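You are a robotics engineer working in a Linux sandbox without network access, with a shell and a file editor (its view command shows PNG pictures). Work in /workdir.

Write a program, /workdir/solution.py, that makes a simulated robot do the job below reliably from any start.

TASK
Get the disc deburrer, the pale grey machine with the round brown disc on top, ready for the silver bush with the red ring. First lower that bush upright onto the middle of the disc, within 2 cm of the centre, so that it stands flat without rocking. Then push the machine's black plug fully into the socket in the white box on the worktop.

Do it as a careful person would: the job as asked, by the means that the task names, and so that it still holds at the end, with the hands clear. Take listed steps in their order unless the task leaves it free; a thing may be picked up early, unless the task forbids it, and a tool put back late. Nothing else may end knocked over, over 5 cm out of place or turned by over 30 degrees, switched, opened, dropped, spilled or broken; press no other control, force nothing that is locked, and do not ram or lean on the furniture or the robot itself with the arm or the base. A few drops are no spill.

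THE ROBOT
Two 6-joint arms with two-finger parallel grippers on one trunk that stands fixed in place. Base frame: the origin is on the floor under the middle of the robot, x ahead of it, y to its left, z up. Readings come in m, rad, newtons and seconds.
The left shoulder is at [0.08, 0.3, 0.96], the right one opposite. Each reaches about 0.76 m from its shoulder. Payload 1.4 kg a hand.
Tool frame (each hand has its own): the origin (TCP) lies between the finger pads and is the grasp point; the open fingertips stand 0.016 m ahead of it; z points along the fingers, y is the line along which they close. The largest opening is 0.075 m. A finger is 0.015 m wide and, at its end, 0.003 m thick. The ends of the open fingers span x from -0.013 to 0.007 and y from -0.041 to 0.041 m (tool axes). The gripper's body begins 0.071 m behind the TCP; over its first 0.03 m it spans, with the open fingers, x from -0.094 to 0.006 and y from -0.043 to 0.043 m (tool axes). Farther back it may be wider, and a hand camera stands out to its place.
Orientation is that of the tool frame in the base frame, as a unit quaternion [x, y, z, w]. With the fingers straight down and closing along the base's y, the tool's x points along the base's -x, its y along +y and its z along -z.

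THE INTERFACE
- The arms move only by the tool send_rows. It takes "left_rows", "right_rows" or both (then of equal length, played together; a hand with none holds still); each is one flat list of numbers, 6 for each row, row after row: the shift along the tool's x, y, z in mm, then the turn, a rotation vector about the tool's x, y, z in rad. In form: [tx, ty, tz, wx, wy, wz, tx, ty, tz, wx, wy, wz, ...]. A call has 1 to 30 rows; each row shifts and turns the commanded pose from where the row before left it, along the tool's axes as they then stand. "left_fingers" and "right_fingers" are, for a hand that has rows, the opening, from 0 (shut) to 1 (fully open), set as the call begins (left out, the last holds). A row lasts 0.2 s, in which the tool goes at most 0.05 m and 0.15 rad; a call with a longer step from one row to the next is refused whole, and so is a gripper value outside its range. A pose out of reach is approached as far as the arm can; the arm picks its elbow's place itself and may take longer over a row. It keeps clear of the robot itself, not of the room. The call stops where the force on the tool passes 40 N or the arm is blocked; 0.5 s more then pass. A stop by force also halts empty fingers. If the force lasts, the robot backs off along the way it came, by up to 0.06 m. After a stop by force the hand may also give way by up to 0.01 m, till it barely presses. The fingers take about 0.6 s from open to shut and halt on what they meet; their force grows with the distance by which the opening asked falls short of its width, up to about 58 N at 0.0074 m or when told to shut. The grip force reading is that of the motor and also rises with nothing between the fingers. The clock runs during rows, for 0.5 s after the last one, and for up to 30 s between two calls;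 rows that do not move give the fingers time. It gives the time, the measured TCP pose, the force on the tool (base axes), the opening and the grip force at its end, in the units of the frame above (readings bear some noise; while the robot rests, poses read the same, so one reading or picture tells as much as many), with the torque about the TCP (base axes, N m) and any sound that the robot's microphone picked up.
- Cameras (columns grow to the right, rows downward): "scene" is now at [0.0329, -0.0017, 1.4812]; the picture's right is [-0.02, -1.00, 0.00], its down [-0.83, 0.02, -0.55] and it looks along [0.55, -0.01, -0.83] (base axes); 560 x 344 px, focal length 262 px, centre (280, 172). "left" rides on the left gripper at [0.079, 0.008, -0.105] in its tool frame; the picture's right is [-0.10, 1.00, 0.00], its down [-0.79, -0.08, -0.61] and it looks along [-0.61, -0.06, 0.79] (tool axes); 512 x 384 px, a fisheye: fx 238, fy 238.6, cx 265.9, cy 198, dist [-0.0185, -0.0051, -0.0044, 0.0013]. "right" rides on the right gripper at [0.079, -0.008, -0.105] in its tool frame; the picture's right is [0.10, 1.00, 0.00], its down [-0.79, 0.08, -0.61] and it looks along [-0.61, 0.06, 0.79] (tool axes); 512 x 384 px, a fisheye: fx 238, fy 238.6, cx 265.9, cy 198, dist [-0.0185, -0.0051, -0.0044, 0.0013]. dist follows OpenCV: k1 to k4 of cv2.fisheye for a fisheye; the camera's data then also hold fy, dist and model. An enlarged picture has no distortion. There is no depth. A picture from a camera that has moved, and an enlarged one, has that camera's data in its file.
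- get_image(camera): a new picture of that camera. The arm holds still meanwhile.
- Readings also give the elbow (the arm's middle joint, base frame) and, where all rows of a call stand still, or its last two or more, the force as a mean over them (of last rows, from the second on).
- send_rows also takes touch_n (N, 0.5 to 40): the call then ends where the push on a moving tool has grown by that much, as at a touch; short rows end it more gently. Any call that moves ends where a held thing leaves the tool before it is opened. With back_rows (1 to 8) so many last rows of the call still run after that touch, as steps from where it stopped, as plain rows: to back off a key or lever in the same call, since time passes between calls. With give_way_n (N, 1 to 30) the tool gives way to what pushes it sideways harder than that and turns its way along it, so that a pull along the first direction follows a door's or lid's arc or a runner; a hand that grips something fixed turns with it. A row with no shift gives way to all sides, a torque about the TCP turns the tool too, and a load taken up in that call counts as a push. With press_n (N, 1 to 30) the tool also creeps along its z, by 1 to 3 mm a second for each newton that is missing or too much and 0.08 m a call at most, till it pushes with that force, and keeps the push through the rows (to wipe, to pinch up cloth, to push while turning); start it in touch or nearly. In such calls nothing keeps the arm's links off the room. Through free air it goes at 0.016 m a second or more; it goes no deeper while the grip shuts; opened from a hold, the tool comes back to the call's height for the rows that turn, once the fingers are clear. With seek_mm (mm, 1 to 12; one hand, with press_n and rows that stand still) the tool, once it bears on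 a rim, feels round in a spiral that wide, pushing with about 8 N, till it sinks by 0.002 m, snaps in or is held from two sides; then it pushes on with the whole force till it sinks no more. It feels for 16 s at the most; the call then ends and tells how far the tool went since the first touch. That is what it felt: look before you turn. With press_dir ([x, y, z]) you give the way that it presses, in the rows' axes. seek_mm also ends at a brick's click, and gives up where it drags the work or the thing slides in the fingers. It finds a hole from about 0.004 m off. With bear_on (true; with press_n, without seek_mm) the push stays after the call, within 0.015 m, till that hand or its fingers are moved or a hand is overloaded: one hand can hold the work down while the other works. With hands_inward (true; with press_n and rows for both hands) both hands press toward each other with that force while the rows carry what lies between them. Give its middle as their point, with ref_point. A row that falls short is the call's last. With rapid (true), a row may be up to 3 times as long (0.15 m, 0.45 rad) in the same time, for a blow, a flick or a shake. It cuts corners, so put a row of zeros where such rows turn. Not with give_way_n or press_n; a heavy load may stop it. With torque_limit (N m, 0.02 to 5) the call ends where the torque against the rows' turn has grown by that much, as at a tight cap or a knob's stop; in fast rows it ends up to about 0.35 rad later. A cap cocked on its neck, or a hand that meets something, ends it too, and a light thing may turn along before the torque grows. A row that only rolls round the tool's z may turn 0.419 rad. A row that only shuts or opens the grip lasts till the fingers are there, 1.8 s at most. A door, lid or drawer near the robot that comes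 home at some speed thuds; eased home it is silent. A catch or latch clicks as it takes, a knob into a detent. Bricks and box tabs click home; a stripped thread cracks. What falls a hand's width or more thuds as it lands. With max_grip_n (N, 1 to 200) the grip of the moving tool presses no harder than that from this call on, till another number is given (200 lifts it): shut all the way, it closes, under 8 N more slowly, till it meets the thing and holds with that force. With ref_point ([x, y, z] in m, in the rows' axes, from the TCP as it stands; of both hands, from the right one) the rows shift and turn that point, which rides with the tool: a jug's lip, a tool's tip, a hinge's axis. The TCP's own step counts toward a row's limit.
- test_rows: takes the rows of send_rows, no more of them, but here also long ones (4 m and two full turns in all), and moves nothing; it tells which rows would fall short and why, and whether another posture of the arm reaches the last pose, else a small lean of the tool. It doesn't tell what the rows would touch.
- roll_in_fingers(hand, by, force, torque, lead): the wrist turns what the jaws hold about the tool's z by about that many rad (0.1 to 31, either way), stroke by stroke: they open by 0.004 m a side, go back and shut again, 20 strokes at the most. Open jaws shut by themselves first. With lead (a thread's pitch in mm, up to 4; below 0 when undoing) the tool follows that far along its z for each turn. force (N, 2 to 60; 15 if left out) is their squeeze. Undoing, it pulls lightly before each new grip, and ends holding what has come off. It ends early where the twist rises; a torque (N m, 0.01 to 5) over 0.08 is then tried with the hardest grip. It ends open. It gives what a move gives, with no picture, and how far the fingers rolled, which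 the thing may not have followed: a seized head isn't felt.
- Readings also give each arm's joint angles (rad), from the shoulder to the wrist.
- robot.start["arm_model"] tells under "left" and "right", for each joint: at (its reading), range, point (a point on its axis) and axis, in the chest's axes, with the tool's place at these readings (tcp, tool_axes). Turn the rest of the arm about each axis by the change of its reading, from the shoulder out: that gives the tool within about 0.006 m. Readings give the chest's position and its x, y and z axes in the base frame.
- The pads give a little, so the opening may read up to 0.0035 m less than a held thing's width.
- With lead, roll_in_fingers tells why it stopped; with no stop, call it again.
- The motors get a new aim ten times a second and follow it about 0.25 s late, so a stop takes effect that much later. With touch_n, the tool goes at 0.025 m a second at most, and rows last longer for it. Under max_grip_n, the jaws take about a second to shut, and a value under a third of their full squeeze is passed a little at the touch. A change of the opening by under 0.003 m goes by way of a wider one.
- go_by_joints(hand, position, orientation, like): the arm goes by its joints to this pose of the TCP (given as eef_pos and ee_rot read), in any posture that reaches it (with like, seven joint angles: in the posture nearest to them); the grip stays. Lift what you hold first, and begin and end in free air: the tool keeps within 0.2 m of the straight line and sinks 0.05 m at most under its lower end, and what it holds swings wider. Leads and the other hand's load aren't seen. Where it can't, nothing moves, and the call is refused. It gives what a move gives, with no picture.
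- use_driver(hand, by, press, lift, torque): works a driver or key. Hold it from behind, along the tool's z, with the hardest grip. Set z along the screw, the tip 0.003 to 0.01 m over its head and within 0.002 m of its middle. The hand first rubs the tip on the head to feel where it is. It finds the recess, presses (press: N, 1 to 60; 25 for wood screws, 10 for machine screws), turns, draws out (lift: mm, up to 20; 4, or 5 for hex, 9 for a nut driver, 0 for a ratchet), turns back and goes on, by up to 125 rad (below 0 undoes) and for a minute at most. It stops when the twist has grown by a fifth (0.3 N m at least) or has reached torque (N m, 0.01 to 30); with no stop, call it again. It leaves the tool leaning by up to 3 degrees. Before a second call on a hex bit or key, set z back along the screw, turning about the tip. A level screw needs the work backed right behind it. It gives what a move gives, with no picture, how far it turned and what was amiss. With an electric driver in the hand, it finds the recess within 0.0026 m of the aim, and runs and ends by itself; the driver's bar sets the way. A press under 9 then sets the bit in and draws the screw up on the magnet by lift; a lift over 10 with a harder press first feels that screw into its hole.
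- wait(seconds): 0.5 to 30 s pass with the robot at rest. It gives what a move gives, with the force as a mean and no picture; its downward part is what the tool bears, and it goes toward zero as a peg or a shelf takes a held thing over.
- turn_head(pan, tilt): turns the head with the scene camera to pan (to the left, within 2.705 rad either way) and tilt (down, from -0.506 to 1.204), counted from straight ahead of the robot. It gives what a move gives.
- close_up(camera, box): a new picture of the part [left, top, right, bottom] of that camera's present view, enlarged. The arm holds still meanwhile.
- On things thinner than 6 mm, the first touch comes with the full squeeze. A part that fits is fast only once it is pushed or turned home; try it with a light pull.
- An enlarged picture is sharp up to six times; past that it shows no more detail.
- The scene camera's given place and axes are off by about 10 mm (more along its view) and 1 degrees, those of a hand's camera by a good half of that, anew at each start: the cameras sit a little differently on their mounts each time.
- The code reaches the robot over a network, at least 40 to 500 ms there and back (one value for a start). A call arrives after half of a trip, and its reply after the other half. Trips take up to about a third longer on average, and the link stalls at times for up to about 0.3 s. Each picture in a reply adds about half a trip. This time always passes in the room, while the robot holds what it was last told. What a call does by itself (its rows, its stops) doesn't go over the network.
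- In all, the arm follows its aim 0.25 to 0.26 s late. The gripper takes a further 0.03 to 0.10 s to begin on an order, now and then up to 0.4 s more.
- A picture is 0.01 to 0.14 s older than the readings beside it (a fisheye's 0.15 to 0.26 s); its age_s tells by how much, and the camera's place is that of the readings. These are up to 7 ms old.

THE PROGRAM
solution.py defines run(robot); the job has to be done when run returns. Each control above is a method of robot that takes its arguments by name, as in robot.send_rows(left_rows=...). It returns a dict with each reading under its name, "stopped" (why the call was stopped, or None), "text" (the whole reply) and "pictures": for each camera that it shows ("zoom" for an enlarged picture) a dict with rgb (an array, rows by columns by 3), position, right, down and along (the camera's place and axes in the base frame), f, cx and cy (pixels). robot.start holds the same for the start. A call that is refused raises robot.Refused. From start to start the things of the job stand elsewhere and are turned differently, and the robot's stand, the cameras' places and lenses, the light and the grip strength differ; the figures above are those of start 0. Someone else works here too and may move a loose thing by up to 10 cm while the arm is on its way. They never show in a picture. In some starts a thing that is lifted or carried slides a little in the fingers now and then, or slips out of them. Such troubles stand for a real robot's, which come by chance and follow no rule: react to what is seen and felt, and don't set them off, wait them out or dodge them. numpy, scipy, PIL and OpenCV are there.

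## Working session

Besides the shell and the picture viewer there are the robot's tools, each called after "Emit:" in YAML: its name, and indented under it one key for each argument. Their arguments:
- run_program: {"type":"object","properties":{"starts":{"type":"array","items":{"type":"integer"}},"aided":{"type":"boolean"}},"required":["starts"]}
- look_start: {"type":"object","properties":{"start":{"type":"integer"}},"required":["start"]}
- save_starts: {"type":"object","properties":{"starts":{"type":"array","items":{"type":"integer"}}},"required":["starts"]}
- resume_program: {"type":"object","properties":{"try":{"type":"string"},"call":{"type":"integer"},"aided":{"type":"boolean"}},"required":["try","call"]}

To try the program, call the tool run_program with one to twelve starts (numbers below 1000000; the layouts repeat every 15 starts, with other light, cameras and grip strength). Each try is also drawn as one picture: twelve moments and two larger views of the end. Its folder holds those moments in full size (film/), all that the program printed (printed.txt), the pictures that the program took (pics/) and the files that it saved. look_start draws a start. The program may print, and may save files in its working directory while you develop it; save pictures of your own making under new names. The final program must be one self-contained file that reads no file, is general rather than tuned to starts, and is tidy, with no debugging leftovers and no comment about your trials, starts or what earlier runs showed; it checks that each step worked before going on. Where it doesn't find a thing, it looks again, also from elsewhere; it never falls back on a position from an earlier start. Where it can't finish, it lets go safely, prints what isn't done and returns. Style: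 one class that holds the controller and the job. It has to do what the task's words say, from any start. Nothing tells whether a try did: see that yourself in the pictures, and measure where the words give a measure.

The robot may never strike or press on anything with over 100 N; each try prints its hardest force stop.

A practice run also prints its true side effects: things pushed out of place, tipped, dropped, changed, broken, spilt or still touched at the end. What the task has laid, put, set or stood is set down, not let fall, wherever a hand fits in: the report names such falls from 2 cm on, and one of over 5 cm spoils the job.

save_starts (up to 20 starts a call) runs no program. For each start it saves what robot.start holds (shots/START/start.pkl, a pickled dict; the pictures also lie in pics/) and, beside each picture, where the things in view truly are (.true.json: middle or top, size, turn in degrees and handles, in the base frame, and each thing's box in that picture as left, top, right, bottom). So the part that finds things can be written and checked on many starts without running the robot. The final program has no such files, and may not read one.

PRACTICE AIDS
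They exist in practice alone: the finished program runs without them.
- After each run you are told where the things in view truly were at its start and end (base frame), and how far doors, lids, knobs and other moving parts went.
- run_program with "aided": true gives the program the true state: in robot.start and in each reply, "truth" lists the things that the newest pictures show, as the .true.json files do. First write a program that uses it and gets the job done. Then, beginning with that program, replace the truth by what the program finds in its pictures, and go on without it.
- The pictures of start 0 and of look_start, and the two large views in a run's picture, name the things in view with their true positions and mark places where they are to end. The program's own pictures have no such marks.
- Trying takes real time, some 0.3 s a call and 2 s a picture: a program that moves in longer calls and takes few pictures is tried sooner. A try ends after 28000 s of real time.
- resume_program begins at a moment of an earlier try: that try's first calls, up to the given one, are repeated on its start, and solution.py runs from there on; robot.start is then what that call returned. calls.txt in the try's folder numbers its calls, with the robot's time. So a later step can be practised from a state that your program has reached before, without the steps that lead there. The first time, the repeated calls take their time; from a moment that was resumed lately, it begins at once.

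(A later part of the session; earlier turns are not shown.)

```bash
cd /workdir/dev; wc -l p*.py devtail.py; cat p1.py p2.py
```

```text
  276 p1.py
  284 p2.py
  179 p3.py
  277 p4.py
  205 p5.py
  352 p6.py
   63 pinch.py
    3 prof.py
  103 devtail.py
 1742 total
"""Stand the red-ringed bush on the deburrer's disc, then push the deburrer's plug into its socket."""
import itertools

import cv2
import numpy as np
from numpy.linalg import inv, norm
from scipy.linalg import block_diag
from scipy.spatial import ConvexHull
from scipy.spatial.transform import Rotation

X, Y, Z = np.eye(3)
DARK, BRIGHT, EITHER, LINE, RED = 1, -1, 0, 2, 3    # what an outline's inside is like; LINE is a thin dark line
NOTHING = dict(pose=None, score=0.0, shown=0.0, merits=0.0)


# ---------------------------------------------------------------- geometry (poses are 4 x 4; all of it broadcasts)

def unit(v):
    return v / (norm(v, axis=-1, keepdims=True) + 1e-12)


def turn(vector):
    return Rotation.from_rotvec(np.reshape(vector, (-1, 3))).as_matrix().reshape(np.shape(vector)[:-1] + (3, 3))


def about(axis, degrees):
    return turn(np.multiply.outer(np.radians(degrees), axis))


def pose(place, R=np.eye(3)):
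    P = np.zeros(np.broadcast_shapes(np.shape(place)[:-1], R.shape[:-2]) + (4, 4))
    P[..., :3, :3], P[..., :3, 3], P[..., 3, 3] = R, place, 1
    return P


def at(P):
    return P[..., :3, 3]


def axes(P):
    return P[..., :3, :3]


def apply(P, points):
    return points @ axes(P).swapaxes(-1, -2) + (at(P) if np.ndim(points) == 1 else at(P)[..., None, :])


def moved(P, shift, angle=np.zeros(3)):
    """P shifted, and turned about its own origin, both in base axes."""
    return pose(at(P) + shift, turn(angle) @ axes(P))


def placed(places, poses):
    """Each of these poses shifted by each place."""
    return (np.float32(pose(places, np.zeros((3, 3))) * (np.arange(4) < 3)[:, None])[:, None] + np.float32(poses)).reshape(-1, 4, 4)


def twist(A, B):
    """The shift and the turn that take pose A to pose B."""
    R = axes(B) @ axes(A).swapaxes(-1, -2)
    angle = Rotation.from_matrix(R.reshape(-1, 3, 3)).as_rotvec().reshape(R.shape[:-1])
    return np.concatenate([at(B) - at(A), angle], -1)


def heading(direction):
    return np.degrees(np.arctan2(direction[..., 1], direction[..., 0]))


def grid(*ranges):
    return np.stack(np.meshgrid(*ranges, indexing="ij"), -1).reshape(-1, len(ranges))


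def cuboid(P, half):
    """The planes round a box: a point p is inside where planes @ (p, 1) < 0."""
    normals = np.vstack([axes(P).T, -axes(P).T])
    return np.c_[normals, -normals @ at(P) - np.tile(half, 2)]


def shades(planes, eye, points, margin=0.0):
    """Whether the solid inside these planes lies between the eye and the points."""
    eye = eye[..., None, :] + 0 * points[..., :1, :]
    start, way = [np.moveaxis(v, -1, 0).astype(np.float32, order="C")
                  for v in (margin - eye @ planes[:, :3].T - planes[:, 3], (points - eye) @ planes[:, :3].T)]
    share = start / (way + 1e-12)
    return (share * (way < 0)).max(0, initial=0) < np.where(way < 0, 1, share).min(0, initial=1)


def in_parts(function, items, size=2000):
    """function(items), worked out piece by piece to spare memory."""
    return np.concatenate([function(part) for part in np.array_split(items, len(items) // size + 1)])


def spread(shift, degrees):
    """Standard deviations of a pose."""
    return np.r_[np.broadcast_to(shift, 3), np.radians(np.broadcast_to(degrees, 3))]


# ---------------------------------------------------------------- pictures

def camera(picture):
    rgb = cv2.GaussianBlur(picture["rgb"].astype(np.float32), (0, 0), 0.9)
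    R = Rotation.from_matrix(np.array([picture[k] for k in ("right", "down", "along")]).T).as_matrix()
    return dict(pose=pose(picture["position"], R), f=picture["f"], centre=np.array([picture["cx"], picture["cy"]]),
                size=np.array(rgb.shape[1::-1]), rgb=rgb, grey=rgb.mean(2) + 12, screens=[], doubt=np.zeros((3, 3)),
                red=(rgb[..., 0] - rgb[..., 1:].max(2)) / (rgb[..., 0] + 25))


def project(cam, points):
    d = (points - at(cam["pose"])) @ axes(cam["pose"])
    return cam["centre"] + cam["f"] * d[..., :2] / np.maximum(d[..., 2:], 1e-3)


def ray(cam, uv):
    d = (uv - cam["centre"]) / cam["f"]
    return unit(np.concatenate([d, np.ones_like(d[..., :1])], -1)) @ axes(cam["pose"]).T


def on_level(cam, uv, z):
    d = ray(cam, uv)
    return at(cam["pose"]) + d * (z - cam["pose"][2, 3]) / d[..., 2:]


def scale(cam, point):
    """Pixels to the metre at a point."""
    return cam["f"] / np.maximum((point - at(cam["pose"])) @ cam["pose"][:3, 2], 1e-3)


def sightline(cam, P):
    """The covariance of a place taken from one picture, which is unsure along the line of sight."""
    line = unit(at(P) - at(cam["pose"]))
    return 0.0008 ** 2 * np.eye(3) + 0.005 ** 2 * np.outer(line, line)


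def within(cam, uv, margin=3):
    return ((uv > margin) & (uv < cam["size"] - 1 - margin)).all(-1)


def sample(image, uv):
    spots = np.resize(uv.astype(np.float32), (uv.size // 1024 + 1, 512, 2))
    values = cv2.remap(image, spots, None, cv2.INTER_LINEAR, borderMode=cv2.BORDER_REPLICATE)
    return values.reshape((-1,) + image.shape[2:])[:uv.size // 2].reshape(uv.shape[:-1] + image.shape[2:])


# ---------------------------------------------------------------- outlines
# An outline has one row for each point: place, tangent, outward direction, kind and weight, in the thing's frame.

def outline(points, tangent, outward, kind, weight=1.0):
    parts = [np.broadcast_to(v, points.shape) for v in (points, tangent, outward)]
    return np.concatenate(parts + [np.broadcast_to(v, points.shape[:-1])[..., None] for v in (kind, weight)], -1)


def joined(*parts):
    lead = np.broadcast_shapes(*[p.shape[:-2] for p in parts])
    return np.concatenate([np.broadcast_to(p, lead + p.shape[-2:]) for p in parts], -2)


def circle(centre, radius, n, kind, axis=Z):
    out = about(axis, np.arange(n) * 360 / n) @ X
    return outline(centre + radius * out, np.cross(axis, out), out, kind)


def rod(eye, start, end, radius, n, kind):
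    """The two flanks of a cylinder."""
    along = unit(end - start)
    side = unit(np.cross(along, start - eye))[..., None, :]
    return joined(*[outline(np.linspace(start, end, n) + radius * out, along, out, kind) for out in (side, -side)])


def block(eye, centre, half, radius, n, kind):
    """The silhouette of a box with rounded edges."""
    inner, parts = np.array(half) - radius, []
    for k, sa, sb in itertools.product(range(3), (1, -1), (1, -1)):
        e, a, b = np.roll(np.eye(3), -k, 0) * [[1], [sa], [sb]]
        middle, count = centre + inner * (a + b), max(2, round(n * inner[k] / inner.max()))
        flanks = rod(eye, middle - inner * e, middle + inner * e, radius, count, kind)
        flanks = np.where((flanks[..., :1, 6:9] @ (a + b) > 0)[..., None], flanks[..., :count, :], flanks[..., count:, :])
        flanks[..., 10] = (flanks[..., 6:9] @ a >= 0) & (flanks[..., 6:9] @ b >= 0)
        parts.append(flanks)
    return joined(*parts)


def seen_as(cam, shape, P):
    """A thing's outline at pose P: points, pixels, pixel normals, their change with a shift, kinds and weights."""
    eye = at(cam["pose"])
    rows = shape(apply(inv(P), eye))
    points, R = apply(P, rows[..., :3]), axes(P).swapaxes(-1, -2)
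    plane = np.cross(rows[..., 3:6] @ R, points - eye)
    plane *= np.sign((plane * (rows[..., 6:9] @ R)).sum(-1, keepdims=True) + 1e-15)
    normal = plane @ cam["pose"][:3, :2]
    gain = plane / (norm(normal, axis=-1, keepdims=True) + 1e-12) * scale(cam, points)[..., None]
    uv = project(cam, points)
    shown = within(cam, uv)
    for screen in cam["screens"]:
        shown &= ~shades(screen, eye, points, 0.0015)
    weight = rows[..., 10] * norm(plane, axis=-1) / norm(points - eye, axis=-1)
    return points, uv, unit(normal), gain, rows[..., 9], weight * shown, weight


def nearest_edges(cam, uv, normal, kind, reach, width, weak=0.015):
    """For each point, the way along its normal to the best edge of its kind, and that edge's strength (0 to 1)."""
    s = np.arange(-2 * (reach + width + 1), 2 * (reach + width + 1) + 1) / 2
    spots = uv[:, None] + s[:, None] * normal[:, None]
    side = 1.5 * normal[:, None, ::-1] * (1, -1)
    grey, red = [sum(sample(cam[key], spots + k * side) for k in (-1, 0, 1)) / 3 for key in ("grey", "red")]
    level = np.where(kind[:, None] == RED, -red, grey / grey.mean(1, keepdims=True))
    slope = np.roll(level, -2, 1) - np.roll(level, 2, 1)
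    left, right = np.roll(level, 2 * width, 1), np.roll(level, -2 * width, 1)
    dip = 1.5 * (np.minimum(left, right) - level)
    r = np.select([kind[:, None] == LINE, kind[:, None] == EITHER], [dip, np.abs(slope)], np.sign(kind)[:, None] * slope)
    before, after = np.roll(r, 1, 1), np.roll(r, -1, 1)
    peak = (r >= before) & (r > after) & (r > weak) & (np.abs(s) <= reach)
    merit = peak * r / (np.abs(r) + 4 * weak) * np.exp(-(s / reach) ** 2)
    best = np.arange(len(uv)), merit.argmax(1)
    a, b, c = before[best], r[best], after[best]
    way = s[best[1]] + np.clip(0.25 * (a - c) / np.minimum(a - 2 * b + c, -1e-9), -0.25, 0.25)
    return way, peak[best] * b / (np.abs(b) + 2 * weak)


def fit(cams, shape, P, sigma, reach=0.005, prior=None, swell=0.00005, slack=0.001):
    """Draw an outline onto the edges in some pictures, from pose P on, held to the prior pose by the deviations sigma.
    In each picture, light and blur may swell the outline by about so much; slack scales how unsure the camera's place is."""
    holds = [block_diag(inv(sightline(cam, P) + cam["doubt"]) / slack ** 2, swell ** -2) for cam in cams]
    hold = block_diag(np.diag(sigma ** -2.0) if sigma.ndim == 1 else inv(sigma @ sigma.T), *holds)
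    prior, own = P if prior is None else prior, np.zeros((len(cams), 4))
    for stage in np.linspace(0, 1, 7):
        rows, whole = [], 0
        for k, cam in enumerate(cams):
            pixels = scale(cam, at(P))
            span = int(np.ceil(max(1, reach * pixels / 2) ** (1 - stage) * 2))
            points, uv, normal, gain, kind, weight, unhidden = seen_as(cam, shape, moved(P, own[k, :3]))
            outer, use, whole = pixels * np.isin(kind, (EITHER, DARK))[:, None], weight > 0, whole + unhidden.sum()
            if use.sum() >= 8:
                J = np.hstack([gain, np.cross(points - at(P), gain), np.kron(np.eye(len(cams))[k], np.hstack([gain, outer]))])
                uv = uv + own[k, 3] * outer * normal
                way, strength = nearest_edges(cam, uv[use], normal[use], kind[use], span, max(2, round(0.0007 * pixels)))
                rows.append(np.c_[way, strength, weight[use], np.tile([k, span, pixels], (len(way), 1)), J[use]])
        if not rows:
            return NOTHING
        (way, strength, weight, view, span, pixels), J = np.vstack(rows)[:, :6].T, np.vstack(rows)[:, 6:]
        x = np.zeros(len(hold))
        for width in np.geomspace(span, np.maximum(0.8, span / 5), 6):
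            w = weight * strength / (1 + ((way - J @ x) / width) ** 2) ** 2 / np.maximum(1, span / 3) ** 2 / 2
            info = J.T @ (w[:, None] * J)
            x = np.linalg.solve(info + hold, J.T @ (w * way) + hold @ np.r_[twist(P, prior), -own.ravel()])
        P, own = moved(P, x[:3], x[3:6]), own + x[6:].reshape(-1, 4)
    met = strength * np.exp(-((way - J @ x) / np.maximum(1.5, 0.0005 * pixels)) ** 2)
    return dict(pose=P, score=np.average(met, weights=weight), shown=weight.sum() / whole, info=info[:6, :6],
                merits=np.bincount(view.astype(int), (met - 0.35) * weight, len(cams)), unsure=inv(info + hold)[:3, :3],
                shifts=own[:, :3], strain=own.ravel() @ hold[6:, 6:] @ own.ravel())


def merit(found):
    return np.sum(found["merits"])


def likeliest(cam, shape, poses, count, blur=0.0009, boost=1):
    """Of many poses, some unlike ones whose outlines run best along the picture's edges."""
    pixels = np.median(scale(cam, at(poses)))
    soft = cv2.GaussianBlur(np.log(cam["grey"]), (0, 0), blur * pixels)
    slopes = np.dstack(np.gradient(soft)[::-1]) * blur * pixels

    def score(part):
        _, uv, normal, _, kind, weight, _ = seen_as(cam, shape, part)
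        slope = sample(slopes, uv)
        size = norm(slope, axis=-1)
        cosine = (slope * normal).sum(-1) / (size + 1e-9)
        met = np.where((np.abs(kind) == 1) & (kind * cosine < 0), 0, cosine ** 8) * size / (size + 0.04)
        return ((met - 0.1) * weight).sum(-1)

    left, chosen = poses[np.argsort(-in_parts(score, poses, 1000) * boost)[:2000]], []
    while len(left) and len(chosen) < count:
        chosen.append(left[0])
        away = twist(left[0], left)
        along = away[:, :3] @ unit(at(left[0]) - at(cam["pose"]))
        left = left[norm(away / spread(0.0035, 18), axis=1) ** 2 - 0.9 * (along / 0.0035) ** 2 > 1]
    return chosen


# ---------------------------------------------------------------- the things (sizes in m)
# The plug's frame has its origin in the middle of the body, x along the row of pins, z up; the cord leaves along -y.

PLUG = np.array([0.0177, 0.0197, 0.012])        # half sizes of the plug's body
ROUNDING = 0.0056                               # of its edges
STUB = np.array([0, -0.033, 0.0018])            # the end of the stiff sleeve round the cord
PINS = 0.0312                                   # from the middle of the body to the tips of the pins
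CORD_ROOT = np.array([0.058, -0.085, -0.076])   # where the cord leaves the machine, from the middle of the disc
CORD = 0.125                                    # how far the sleeve may go from there
DISC = 0.058                                    # radius
BUSH_HEIGHT, BARREL, NECK = 0.057, 0.0175, 0.013
RING = 0.047                                    # the red ring's height on the bush
BUSH_WEIGHT = 3.0                               # N


def blobs(mask):
    """The pixels of each connected patch, the largest first."""
    count, labels, stats, _ = cv2.connectedComponentsWithStats(mask.astype(np.uint8))
    for k in sorted(range(1, count), key=lambda k: -stats[k, 4])[:8]:
        yield np.argwhere(labels == k)[:, ::-1].astype(float)


def facing(rows, eye):
    """Of a circle round an upright cylinder, the half toward the eye."""
    front = ((eye[..., None, :] - rows[..., :3]) * rows[..., 6:9]).sum(-1) > 0.25 * norm(eye[..., None, :2], axis=-1)
    return outline(rows[..., :3] + 0 * eye[..., None, :], rows[..., 3:6], rows[..., 6:9], rows[..., 9], front * rows[..., 10])


def machine_outline(eye):
    """Origin: the middle of the disc's top."""
    case = block(eye, -0.0512 * Z, (0.0795, 0.0847, 0.04), 0.012, 30, EITHER)
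    case[..., 10] *= (case[..., 2] > -0.075) & ~shades(cuboid(pose(-0.006 * Z), (0.064, 0.064, 0.006)), eye, case[..., :3])
    return joined(case, circle(0 * Z, DISC, 48, EITHER), circle(0 * Z, 0.0067, 12, BRIGHT),
                  facing(circle(-0.011 * Z, 0.0643, 64, DARK), eye))


def find_discs(cam):
    """Where the middle of a round, level, brown disc may be."""
    r, g, b = np.moveaxis(cam["rgb"] / np.percentile(cam["rgb"], 90, (0, 1)), 2, 0)
    brown = (r - b > 0.13 * (r + 0.1)) & (g > 0.53 * r) & (g > 0.93 * b) & (r < 0.85)
    for pixels in blobs(cv2.morphologyEx(brown.astype(np.uint8), cv2.MORPH_OPEN, np.ones((3, 3)))):
        rim = cv2.convexHull(pixels.astype(np.float32))[:, 0]
        if len(rim) > 7 and (ray(cam, rim)[:, 2] < -0.1).all():
            eye = at(cam["pose"])
            flat = on_level(cam, rim, eye[2] - 1)[:, :2].astype(np.float32)
            middle, radius = cv2.minEnclosingCircle(flat)
            if cv2.contourArea(flat) > 0.75 * np.pi * radius ** 2:
                place = eye + (np.r_[middle, eye[2] - 1] - eye) * DISC / radius
                if 0.6 < place[2] < 1.25:
                    yield place


def find_machine(cam, expected, sigma, span=0.04):
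    """The machine, within span of where it is expected."""
    way, offsets = at(expected) - at(cam["pose"]), np.arange(-span, span, 0.004)
    swings = grid(offsets, offsets, np.array([-1, 0, 1]) * sigma[3] * norm(way)) @ axes(cam["pose"]).T / norm(way)
    places = at(cam["pose"]) + (turn(swings) @ way) * (1 + np.array([-0.4, 0, 0.4]) * span / norm(way))[:, None, None]
    poses = pose(places, turn(swings) @ axes(expected)).reshape(-1, 4, 4)
    guesses = [expected] + likeliest(cam, machine_outline, poses, 8, 0.002)
    return max((fit([cam], machine_outline, P, sigma, 0.006, expected) for P in guesses), key=merit)


def peaks(image, apart, least):
    """The pixels where an image has a local maximum, the highest first."""
    spots = np.argwhere((image == cv2.dilate(image, np.ones((int(apart) | 1,) * 2))) & (image > least))
    return spots[np.argsort(-image[tuple(spots.T)]), ::-1].astype(float)


def socket_outline(eye):
    """Origin: the middle of the plate's top; the holes lie along y."""
    rim = block(eye, -0.005 * Z, (0.042, 0.042, 0.005), 0.003, 24, EITHER)
    rim[..., 10] *= (rim[..., 2] > -0.004) & (np.abs(rim[..., 5]) < 0.5)
    holes = [circle(side * 0.0095 * Y, 0.0028, 16, DARK) for side in (1, -1)]
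    seams = [outline(out * 0.042 + np.linspace(-0.034, 0.034, 16)[:, None] * along - 0.0085 * Z + 0 * eye[..., None, :], along,
                     -Z, LINE, (eye @ out - 0.042 > 0.6 * eye[..., 2])[..., None]) for out, along in ((-X, Y), (Y, X), (-Y, X))]
    return joined(rim, circle(0 * Z, 0.02485, 48, LINE), *holes, *seams)


def find_socket(cam, expected, sigma, span=0.05):
    """The socket, from a pair of dark spots on a light ground, within span of where it is expected."""
    pixels, eye, grey = scale(cam, at(expected)), at(cam["pose"]), np.log(cam["grey"])
    disc = cv2.getStructuringElement(cv2.MORPH_ELLIPSE, (int(0.011 * pixels) | 1,) * 2)
    ground = cv2.morphologyEx(grey, cv2.MORPH_CLOSE, disc)
    dark = cv2.GaussianBlur(ground - grey, (0, 0), 0.001 * pixels) * (ground > np.percentile(grey, 98) - 0.6)
    spots = peaks(dark, 0.005 * pixels, 0.03)
    spots = spots[norm(spots - project(cam, at(expected)), axis=1) < (span + 0.01) * pixels][:150]
    rays, poses = ray(cam, spots), []
    for tilt in about(cam["pose"][:3, 0], np.array([-1.5, -0.75, 0, 0.75, 1.5]) * np.degrees(sigma[3])):
        R = tilt @ axes(expected)
        flat = rays / np.maximum(-rays @ R[:, 2:], 0.02)
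        a, b = np.triu_indices(len(flat), 1)
        line = (flat[a] - flat[b]) @ R
        places = eye + (flat[a] + flat[b]) / 2 * 0.019 / norm(line, axis=1, keepdims=True)
        angles = (np.degrees(np.arctan2(line[:, 1], line[:, 0])) % 180) - 90
        off = places - at(expected)
        near = (norm(off, axis=1) < span) & (np.abs(off[:, 2]) < 0.06) & (np.abs(angles) < 3 * np.degrees(sigma[5]) + 5)
        poses += list(pose(places[near], R @ about(Z, angles[near])))
    offsets = np.arange(-0.012, 0.013, 0.001)
    guesses = likeliest(cam, socket_outline, moved(expected, grid(offsets, offsets) @ cam["pose"][:3, :2].T), 2)
    guesses += likeliest(cam, socket_outline, np.array(poses), 4) if poses else []
    return max((fit([cam], socket_outline, P, sigma, 0.004, expected) for P in guesses), key=merit)


def find_edge(cam, P):
    """Where along y the worktop ends, beside and behind the socket's box that stands at P."""
    along, across = np.linspace(0.07, 0.22, 30), np.arange(-0.15, -0.044, 0.0005)
    strip = sample(cam["rgb"], project(cam, apply(P, grid(along, across, [0])))).reshape(len(along), -1, 3)
    return across[np.median(norm(np.gradient(strip, axis=1), axis=2), axis=0).argmax()]


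def plate_colour(cam, socket):
    return np.percentile(sample(cam["rgb"], project(cam, apply(socket, 0.033 * about(Z, np.arange(12) * 30) @ X))), 65, 0)


def foot_on(eye):
    """Whether the bush's barrel hides its neck from this eye."""
    return unit(eye)[..., 2:] < -0.85


def bush_outline(eye):
    """Origin: the middle of the foot."""
    bands = [facing(circle(h * Z, NECK, 32, RED), eye) for h in (RING - 0.0024, RING + 0.0025)]
    bands[0][..., 6:9], bands[1][..., 6:9] = -Z, Z
    top, sole = [joined(circle(h * Z, 0.00465, 12, DARK), circle(h * Z, radius, n, EITHER)) + 0 * eye[..., None, :1]
                 for h, radius, n in ((BUSH_HEIGHT, 0.0127, 24), (0.0005, BARREL, 32))]
    top[..., 10] = unit(eye - BUSH_HEIGHT * Z)[..., 2:] > 0.15
    sole[..., 10] = unit(eye)[..., 2:] < -0.15
    sole[..., 12:, 10] = np.maximum(sole[..., 12:, 10], facing(circle(0 * Z, BARREL, 32, EITHER), eye)[..., 10])
    upper = joined(rod(eye, 0.04 * Z, 0.055 * Z, NECK, 8, EITHER), top, *bands)
    upper[..., 10] *= ~foot_on(eye)
    return joined(rod(eye, 0.002 * Z, 0.032 * Z, BARREL, 12, EITHER), sole, upper)


def bush_poses(cam, places, lying):
    """The bush standing or lying on these places, as far as nothing hides them."""
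    for screen in cam["screens"]:
        places = places[~shades(screen, at(cam["pose"]), places + BARREL * Z)]
    if not lying:
        return pose(places)
    return placed(places, pose(BARREL * Z, about(Z, np.arange(0, 360, 15)) @ about(Y, 90)) @ pose(-0.025 * Z))


def ringed(cam, poses):
    """How much redder a bush at these poses would be on its ring than above and below it."""
    toward = apply(inv(poses), at(cam["pose"]))
    around = about(Z, heading(toward)[:, None] + (-45, -20, 0, 20, 45)) @ X * NECK
    below, ring, above = [project(cam, apply(poses, around + h * Z)) for h in (RING - 0.006, RING, RING + 0.006)]
    red = sample(cam["red"], ring)
    return np.minimum(red - sample(cam["red"], below), red - sample(cam["red"], above)).mean(1) * within(cam, ring).all(1)


def find_bush(cam, poses, sigma):
    """The likeliest of these poses of the bush."""
    if len(poses) and not foot_on(apply(inv(poses[len(poses) // 2]), at(cam["pose"]))):
        band = in_parts(lambda part: ringed(cam, part), poses)
        poses = poses[band > max(0.06, 0.5 * band.max())]
    guesses = likeliest(cam, bush_outline, poses, 4) if len(poses) else []
    return max((fit([cam], bush_outline, P, sigma, 0.004) for P in guesses), key=merit, default=NOTHING)


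def find_bin(cam, table, R, height=0.09):
    """A box, turned like R, round the largest red thing on the worktop."""
    for pixels in blobs(cam["red"] > 0.3):
        ends = [on_level(cam, pixels, z) @ R for z in (table, table + height)]
        low, high = np.max([e.min(0) for e in ends], 0)[:2], np.min([e.max(0) for e in ends], 0)[:2]
        if (high - low > 0.05).all():
            return [(pose(np.r_[(R @ np.r_[low + high, 0])[:2] / 2, table + height / 2], R), np.r_[high - low, height] / 2)]
    return []


def plug_body(eye, n=5):
    """The silhouette, and the edges between the lighter top and the sides."""
    inner, rim = PLUG - ROUNDING, block(eye, 0 * Z, PLUG, ROUNDING, n, EITHER)
    above = (eye[..., 2] - PLUG[2]) / norm(eye, axis=-1)
    rim[..., 10] *= np.where((rim[..., 8] > 0.7) & (np.abs(above[..., None] - 0.1) < 0.2), 0.5, 1)
    parts = [rim]
    for side, along in ((X, Y), (-X, Y), (Y, X), (-Y, X)):
        middle = inner * (side + Z) + ROUNDING * (np.sin(0.5) * side + np.cos(0.5) * Z)
        shown = ((eye - middle) @ side > 0.25 * norm(eye, axis=-1)) & (above > 0)
        points = np.linspace(middle - inner * along, middle + inner * along, n) + 0 * eye[..., None, :]
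        parts.append(outline(points, along, side - Z, BRIGHT, 0.6 * shown[..., None]))
    return joined(*parts)


def plug_outline(eye):
    body = plug_body(eye, 16)
    body[..., 10] *= ~shades(cuboid(pose(STUB + 0.005 * Y), (0.005, 0.009, 0.005)), eye, body[..., :3])
    pins = [rod(eye, x * X - 0.013 * Z, x * X - 0.028 * Z, 0.0024, 9, EITHER) for x in (-0.0095, 0.0095)]
    rest = joined(rod(eye, STUB + 0.011 * Y, STUB, 0.0053, 7, EITHER), circle(STUB, 0.0053, 12, EITHER, Y), *pins)
    rest[..., 10] *= ~shades(cuboid(np.eye(4), PLUG), eye, rest[..., :3])
    return joined(body, rest)


def leanings(least, most):
    """Turns about level axes, within this range of degrees."""
    steps = np.arange(-6, 7) * 16
    turns = grid(steps, steps, [0])
    return turn(np.radians(turns[(least <= norm(turns, axis=1)) & (norm(turns, axis=1) <= most)]))


def resting(places, R):
    """Poses of the plug, turned by each R, with its lowest point at each place's height."""
    ends = np.vstack([grid((-0.0095, 0.0095), [0], [-PINS]), grid((-0.018, 0.018), (-0.02, 0.02), (-0.012, 0.012))])
    R = R.reshape(-1, 3, 3)
    return placed(places, pose(-(R[:, 2] @ ends.T).min(1)[:, None] * Z, R))


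def dullness(cam, white):
    """How far each pixel is dark and colourless, as the plug is (0 to 1)."""
    colour = (cam["rgb"] + 10) / (white + 10).astype(np.float32)
    level = colour.mean(2)
    return np.exp(-(np.ptp(colour, axis=2) / level / 0.3) ** 2) / (1 + (level / 0.58) ** 8)


def plainness(cam, poses, screens=()):
    """How far the faces of a plug at these poses would be dark, colourless and even (0 to 1)."""
    eye, spots = at(cam["pose"]), grid([1], (-1, 0, 1), (-1, 0, 1))
    toward = unit(((eye - at(poses))[:, None] @ axes(poses))[:, 0])
    faces = np.array([np.roll(spots, k, 1) * (PLUG - 0.006 * (np.arange(3) != k)) for k in range(3)])
    points = apply(poses, (faces * np.sign(toward)[:, None, None]).reshape(-1, 27, 3))
    uv = project(cam, points)
    weight = np.repeat(toward ** 2 / PLUG, 9, 1) * within(cam, uv)
    for screen in [*cam["screens"], *screens]:
        weight *= ~shades(screen, eye, points)
    level = sample(cam["grey"], uv).reshape(-1, 3, 9)
    even = np.exp(-(np.log(level / np.median(level, -1, keepdims=True)) / 0.25) ** 2).reshape(-1, 27)
    return (sample(cam["dull"], uv) * even * weight).sum(1) / (weight.sum(1) + 1e-9)


def plug_guesses(cam, poses, count, turns=(0, 90, 180, 270)):
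    """Of many poses of the plug, the few that suit the picture best, each with the cord leaving to several sides."""
    if len(poses):
        dull = cv2.GaussianBlur(cam["dull"], (0, 0), 0.004 * scale(cam, at(poses[0])))
        use = np.flatnonzero(in_parts(lambda part: sample(dull, project(cam, at(part))), poses, 50000) > 0.45)
    if not len(poses) or not len(use):
        return []
    plain = np.zeros(len(poses))
    plain[use] = in_parts(lambda part: plainness(cam, poses[part]), use)
    use = use[np.argsort(-plain[use])[:max(2000, len(use) // 5)]]
    return [P @ pose(0 * Z, about(Z, k)) for P in likeliest(cam, plug_body, poses[use], count, 0.0011, plain[use]) for k in turns]


def find_plug(cams, guesses, sigma, expected, trust):
    """The fits from these guesses, the best first. Nearness to the expected pose counts by trust, and so does little lean from it."""
    fits = []
    for P in guesses + [expected]:
        near = trust and norm(twist(expected, P) / spread(0.008, 20)) < 1
        found = dict(fit(cams, plug_outline, P, sigma, 0.003, expected if near else P, 0.0004, 1), worth=-np.inf)
        if found["score"]:
            P = found["pose"]
            plain = np.concatenate([plainness(cam, P[None], [cuboid(P @ pose(STUB + 0.005 * Y), (0.007, 0.009, 0.007))]) for cam in cams])
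            found["worth"] = (found["merits"] @ plain ** 0.5 - 0.5 * found["strain"] - 0.12 * min(30, tilt(inv(expected) @ P))
                              + trust / (1 + norm(twist(expected, P) / spread(0.007, 15)) ** 2))
        fits.append(found)
    return sorted(fits, key=lambda found: -found["worth"])


def deepened(first, second, fits, span):
    """The best poses from one picture, each slid along its line of sight to where it suits a second picture."""
    slides = np.arange(-span, span, 0.002)[:, None]
    lines = [moved(found["pose"], slides * unit(at(found["pose"]) - at(first["pose"]))) for found in fits]
    return sum((plug_guesses(second, line, 2, [0]) for line in lines), [])


def draped_side(cam, plug):
    """The side (1 or -1, else 0) on which the cord shows as a dark band across the plug's top."""
    x, y = np.linspace(0.004, 0.012, 5), np.linspace(-0.013, -0.005, 5)
    front, *corners = [np.log(sample(cam["grey"], project(cam, apply(plug, grid(xs, ys, [PLUG[2]])))))
                       for xs, ys in ((np.r_[-x, x], -y), (x, y), (-x, y))]
    dark = np.median(front) - np.percentile(corners, 15, axis=1)
    return int(np.sign(dark[0] - dark[1])) if dark.max() > 0.4 else 0


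def find_fingertip(cam, tip, direction):
    """The pixel where a dark finger ends, near the tip's expected place."""
    uv, pixels = project(cam, tip), scale(cam, tip)
    along = unit(project(cam, tip + 0.001 * direction) - uv)
    off = norm(np.dstack(np.indices(cam["grey"].shape)[::-1]) - uv, axis=2) / pixels
    dark, light = np.percentile(cam["grey"][off < 0.022], [2, 70])
    for finger in blobs((cam["grey"] < (dark + light) / 2) & (off < 0.04) & (light > 2 * dark)):
        end = finger[finger @ along > (finger @ along).max() - 0.001 * pixels]
        return end.mean(0) + along * ((end @ along).max() - end.mean(0) @ along)
```

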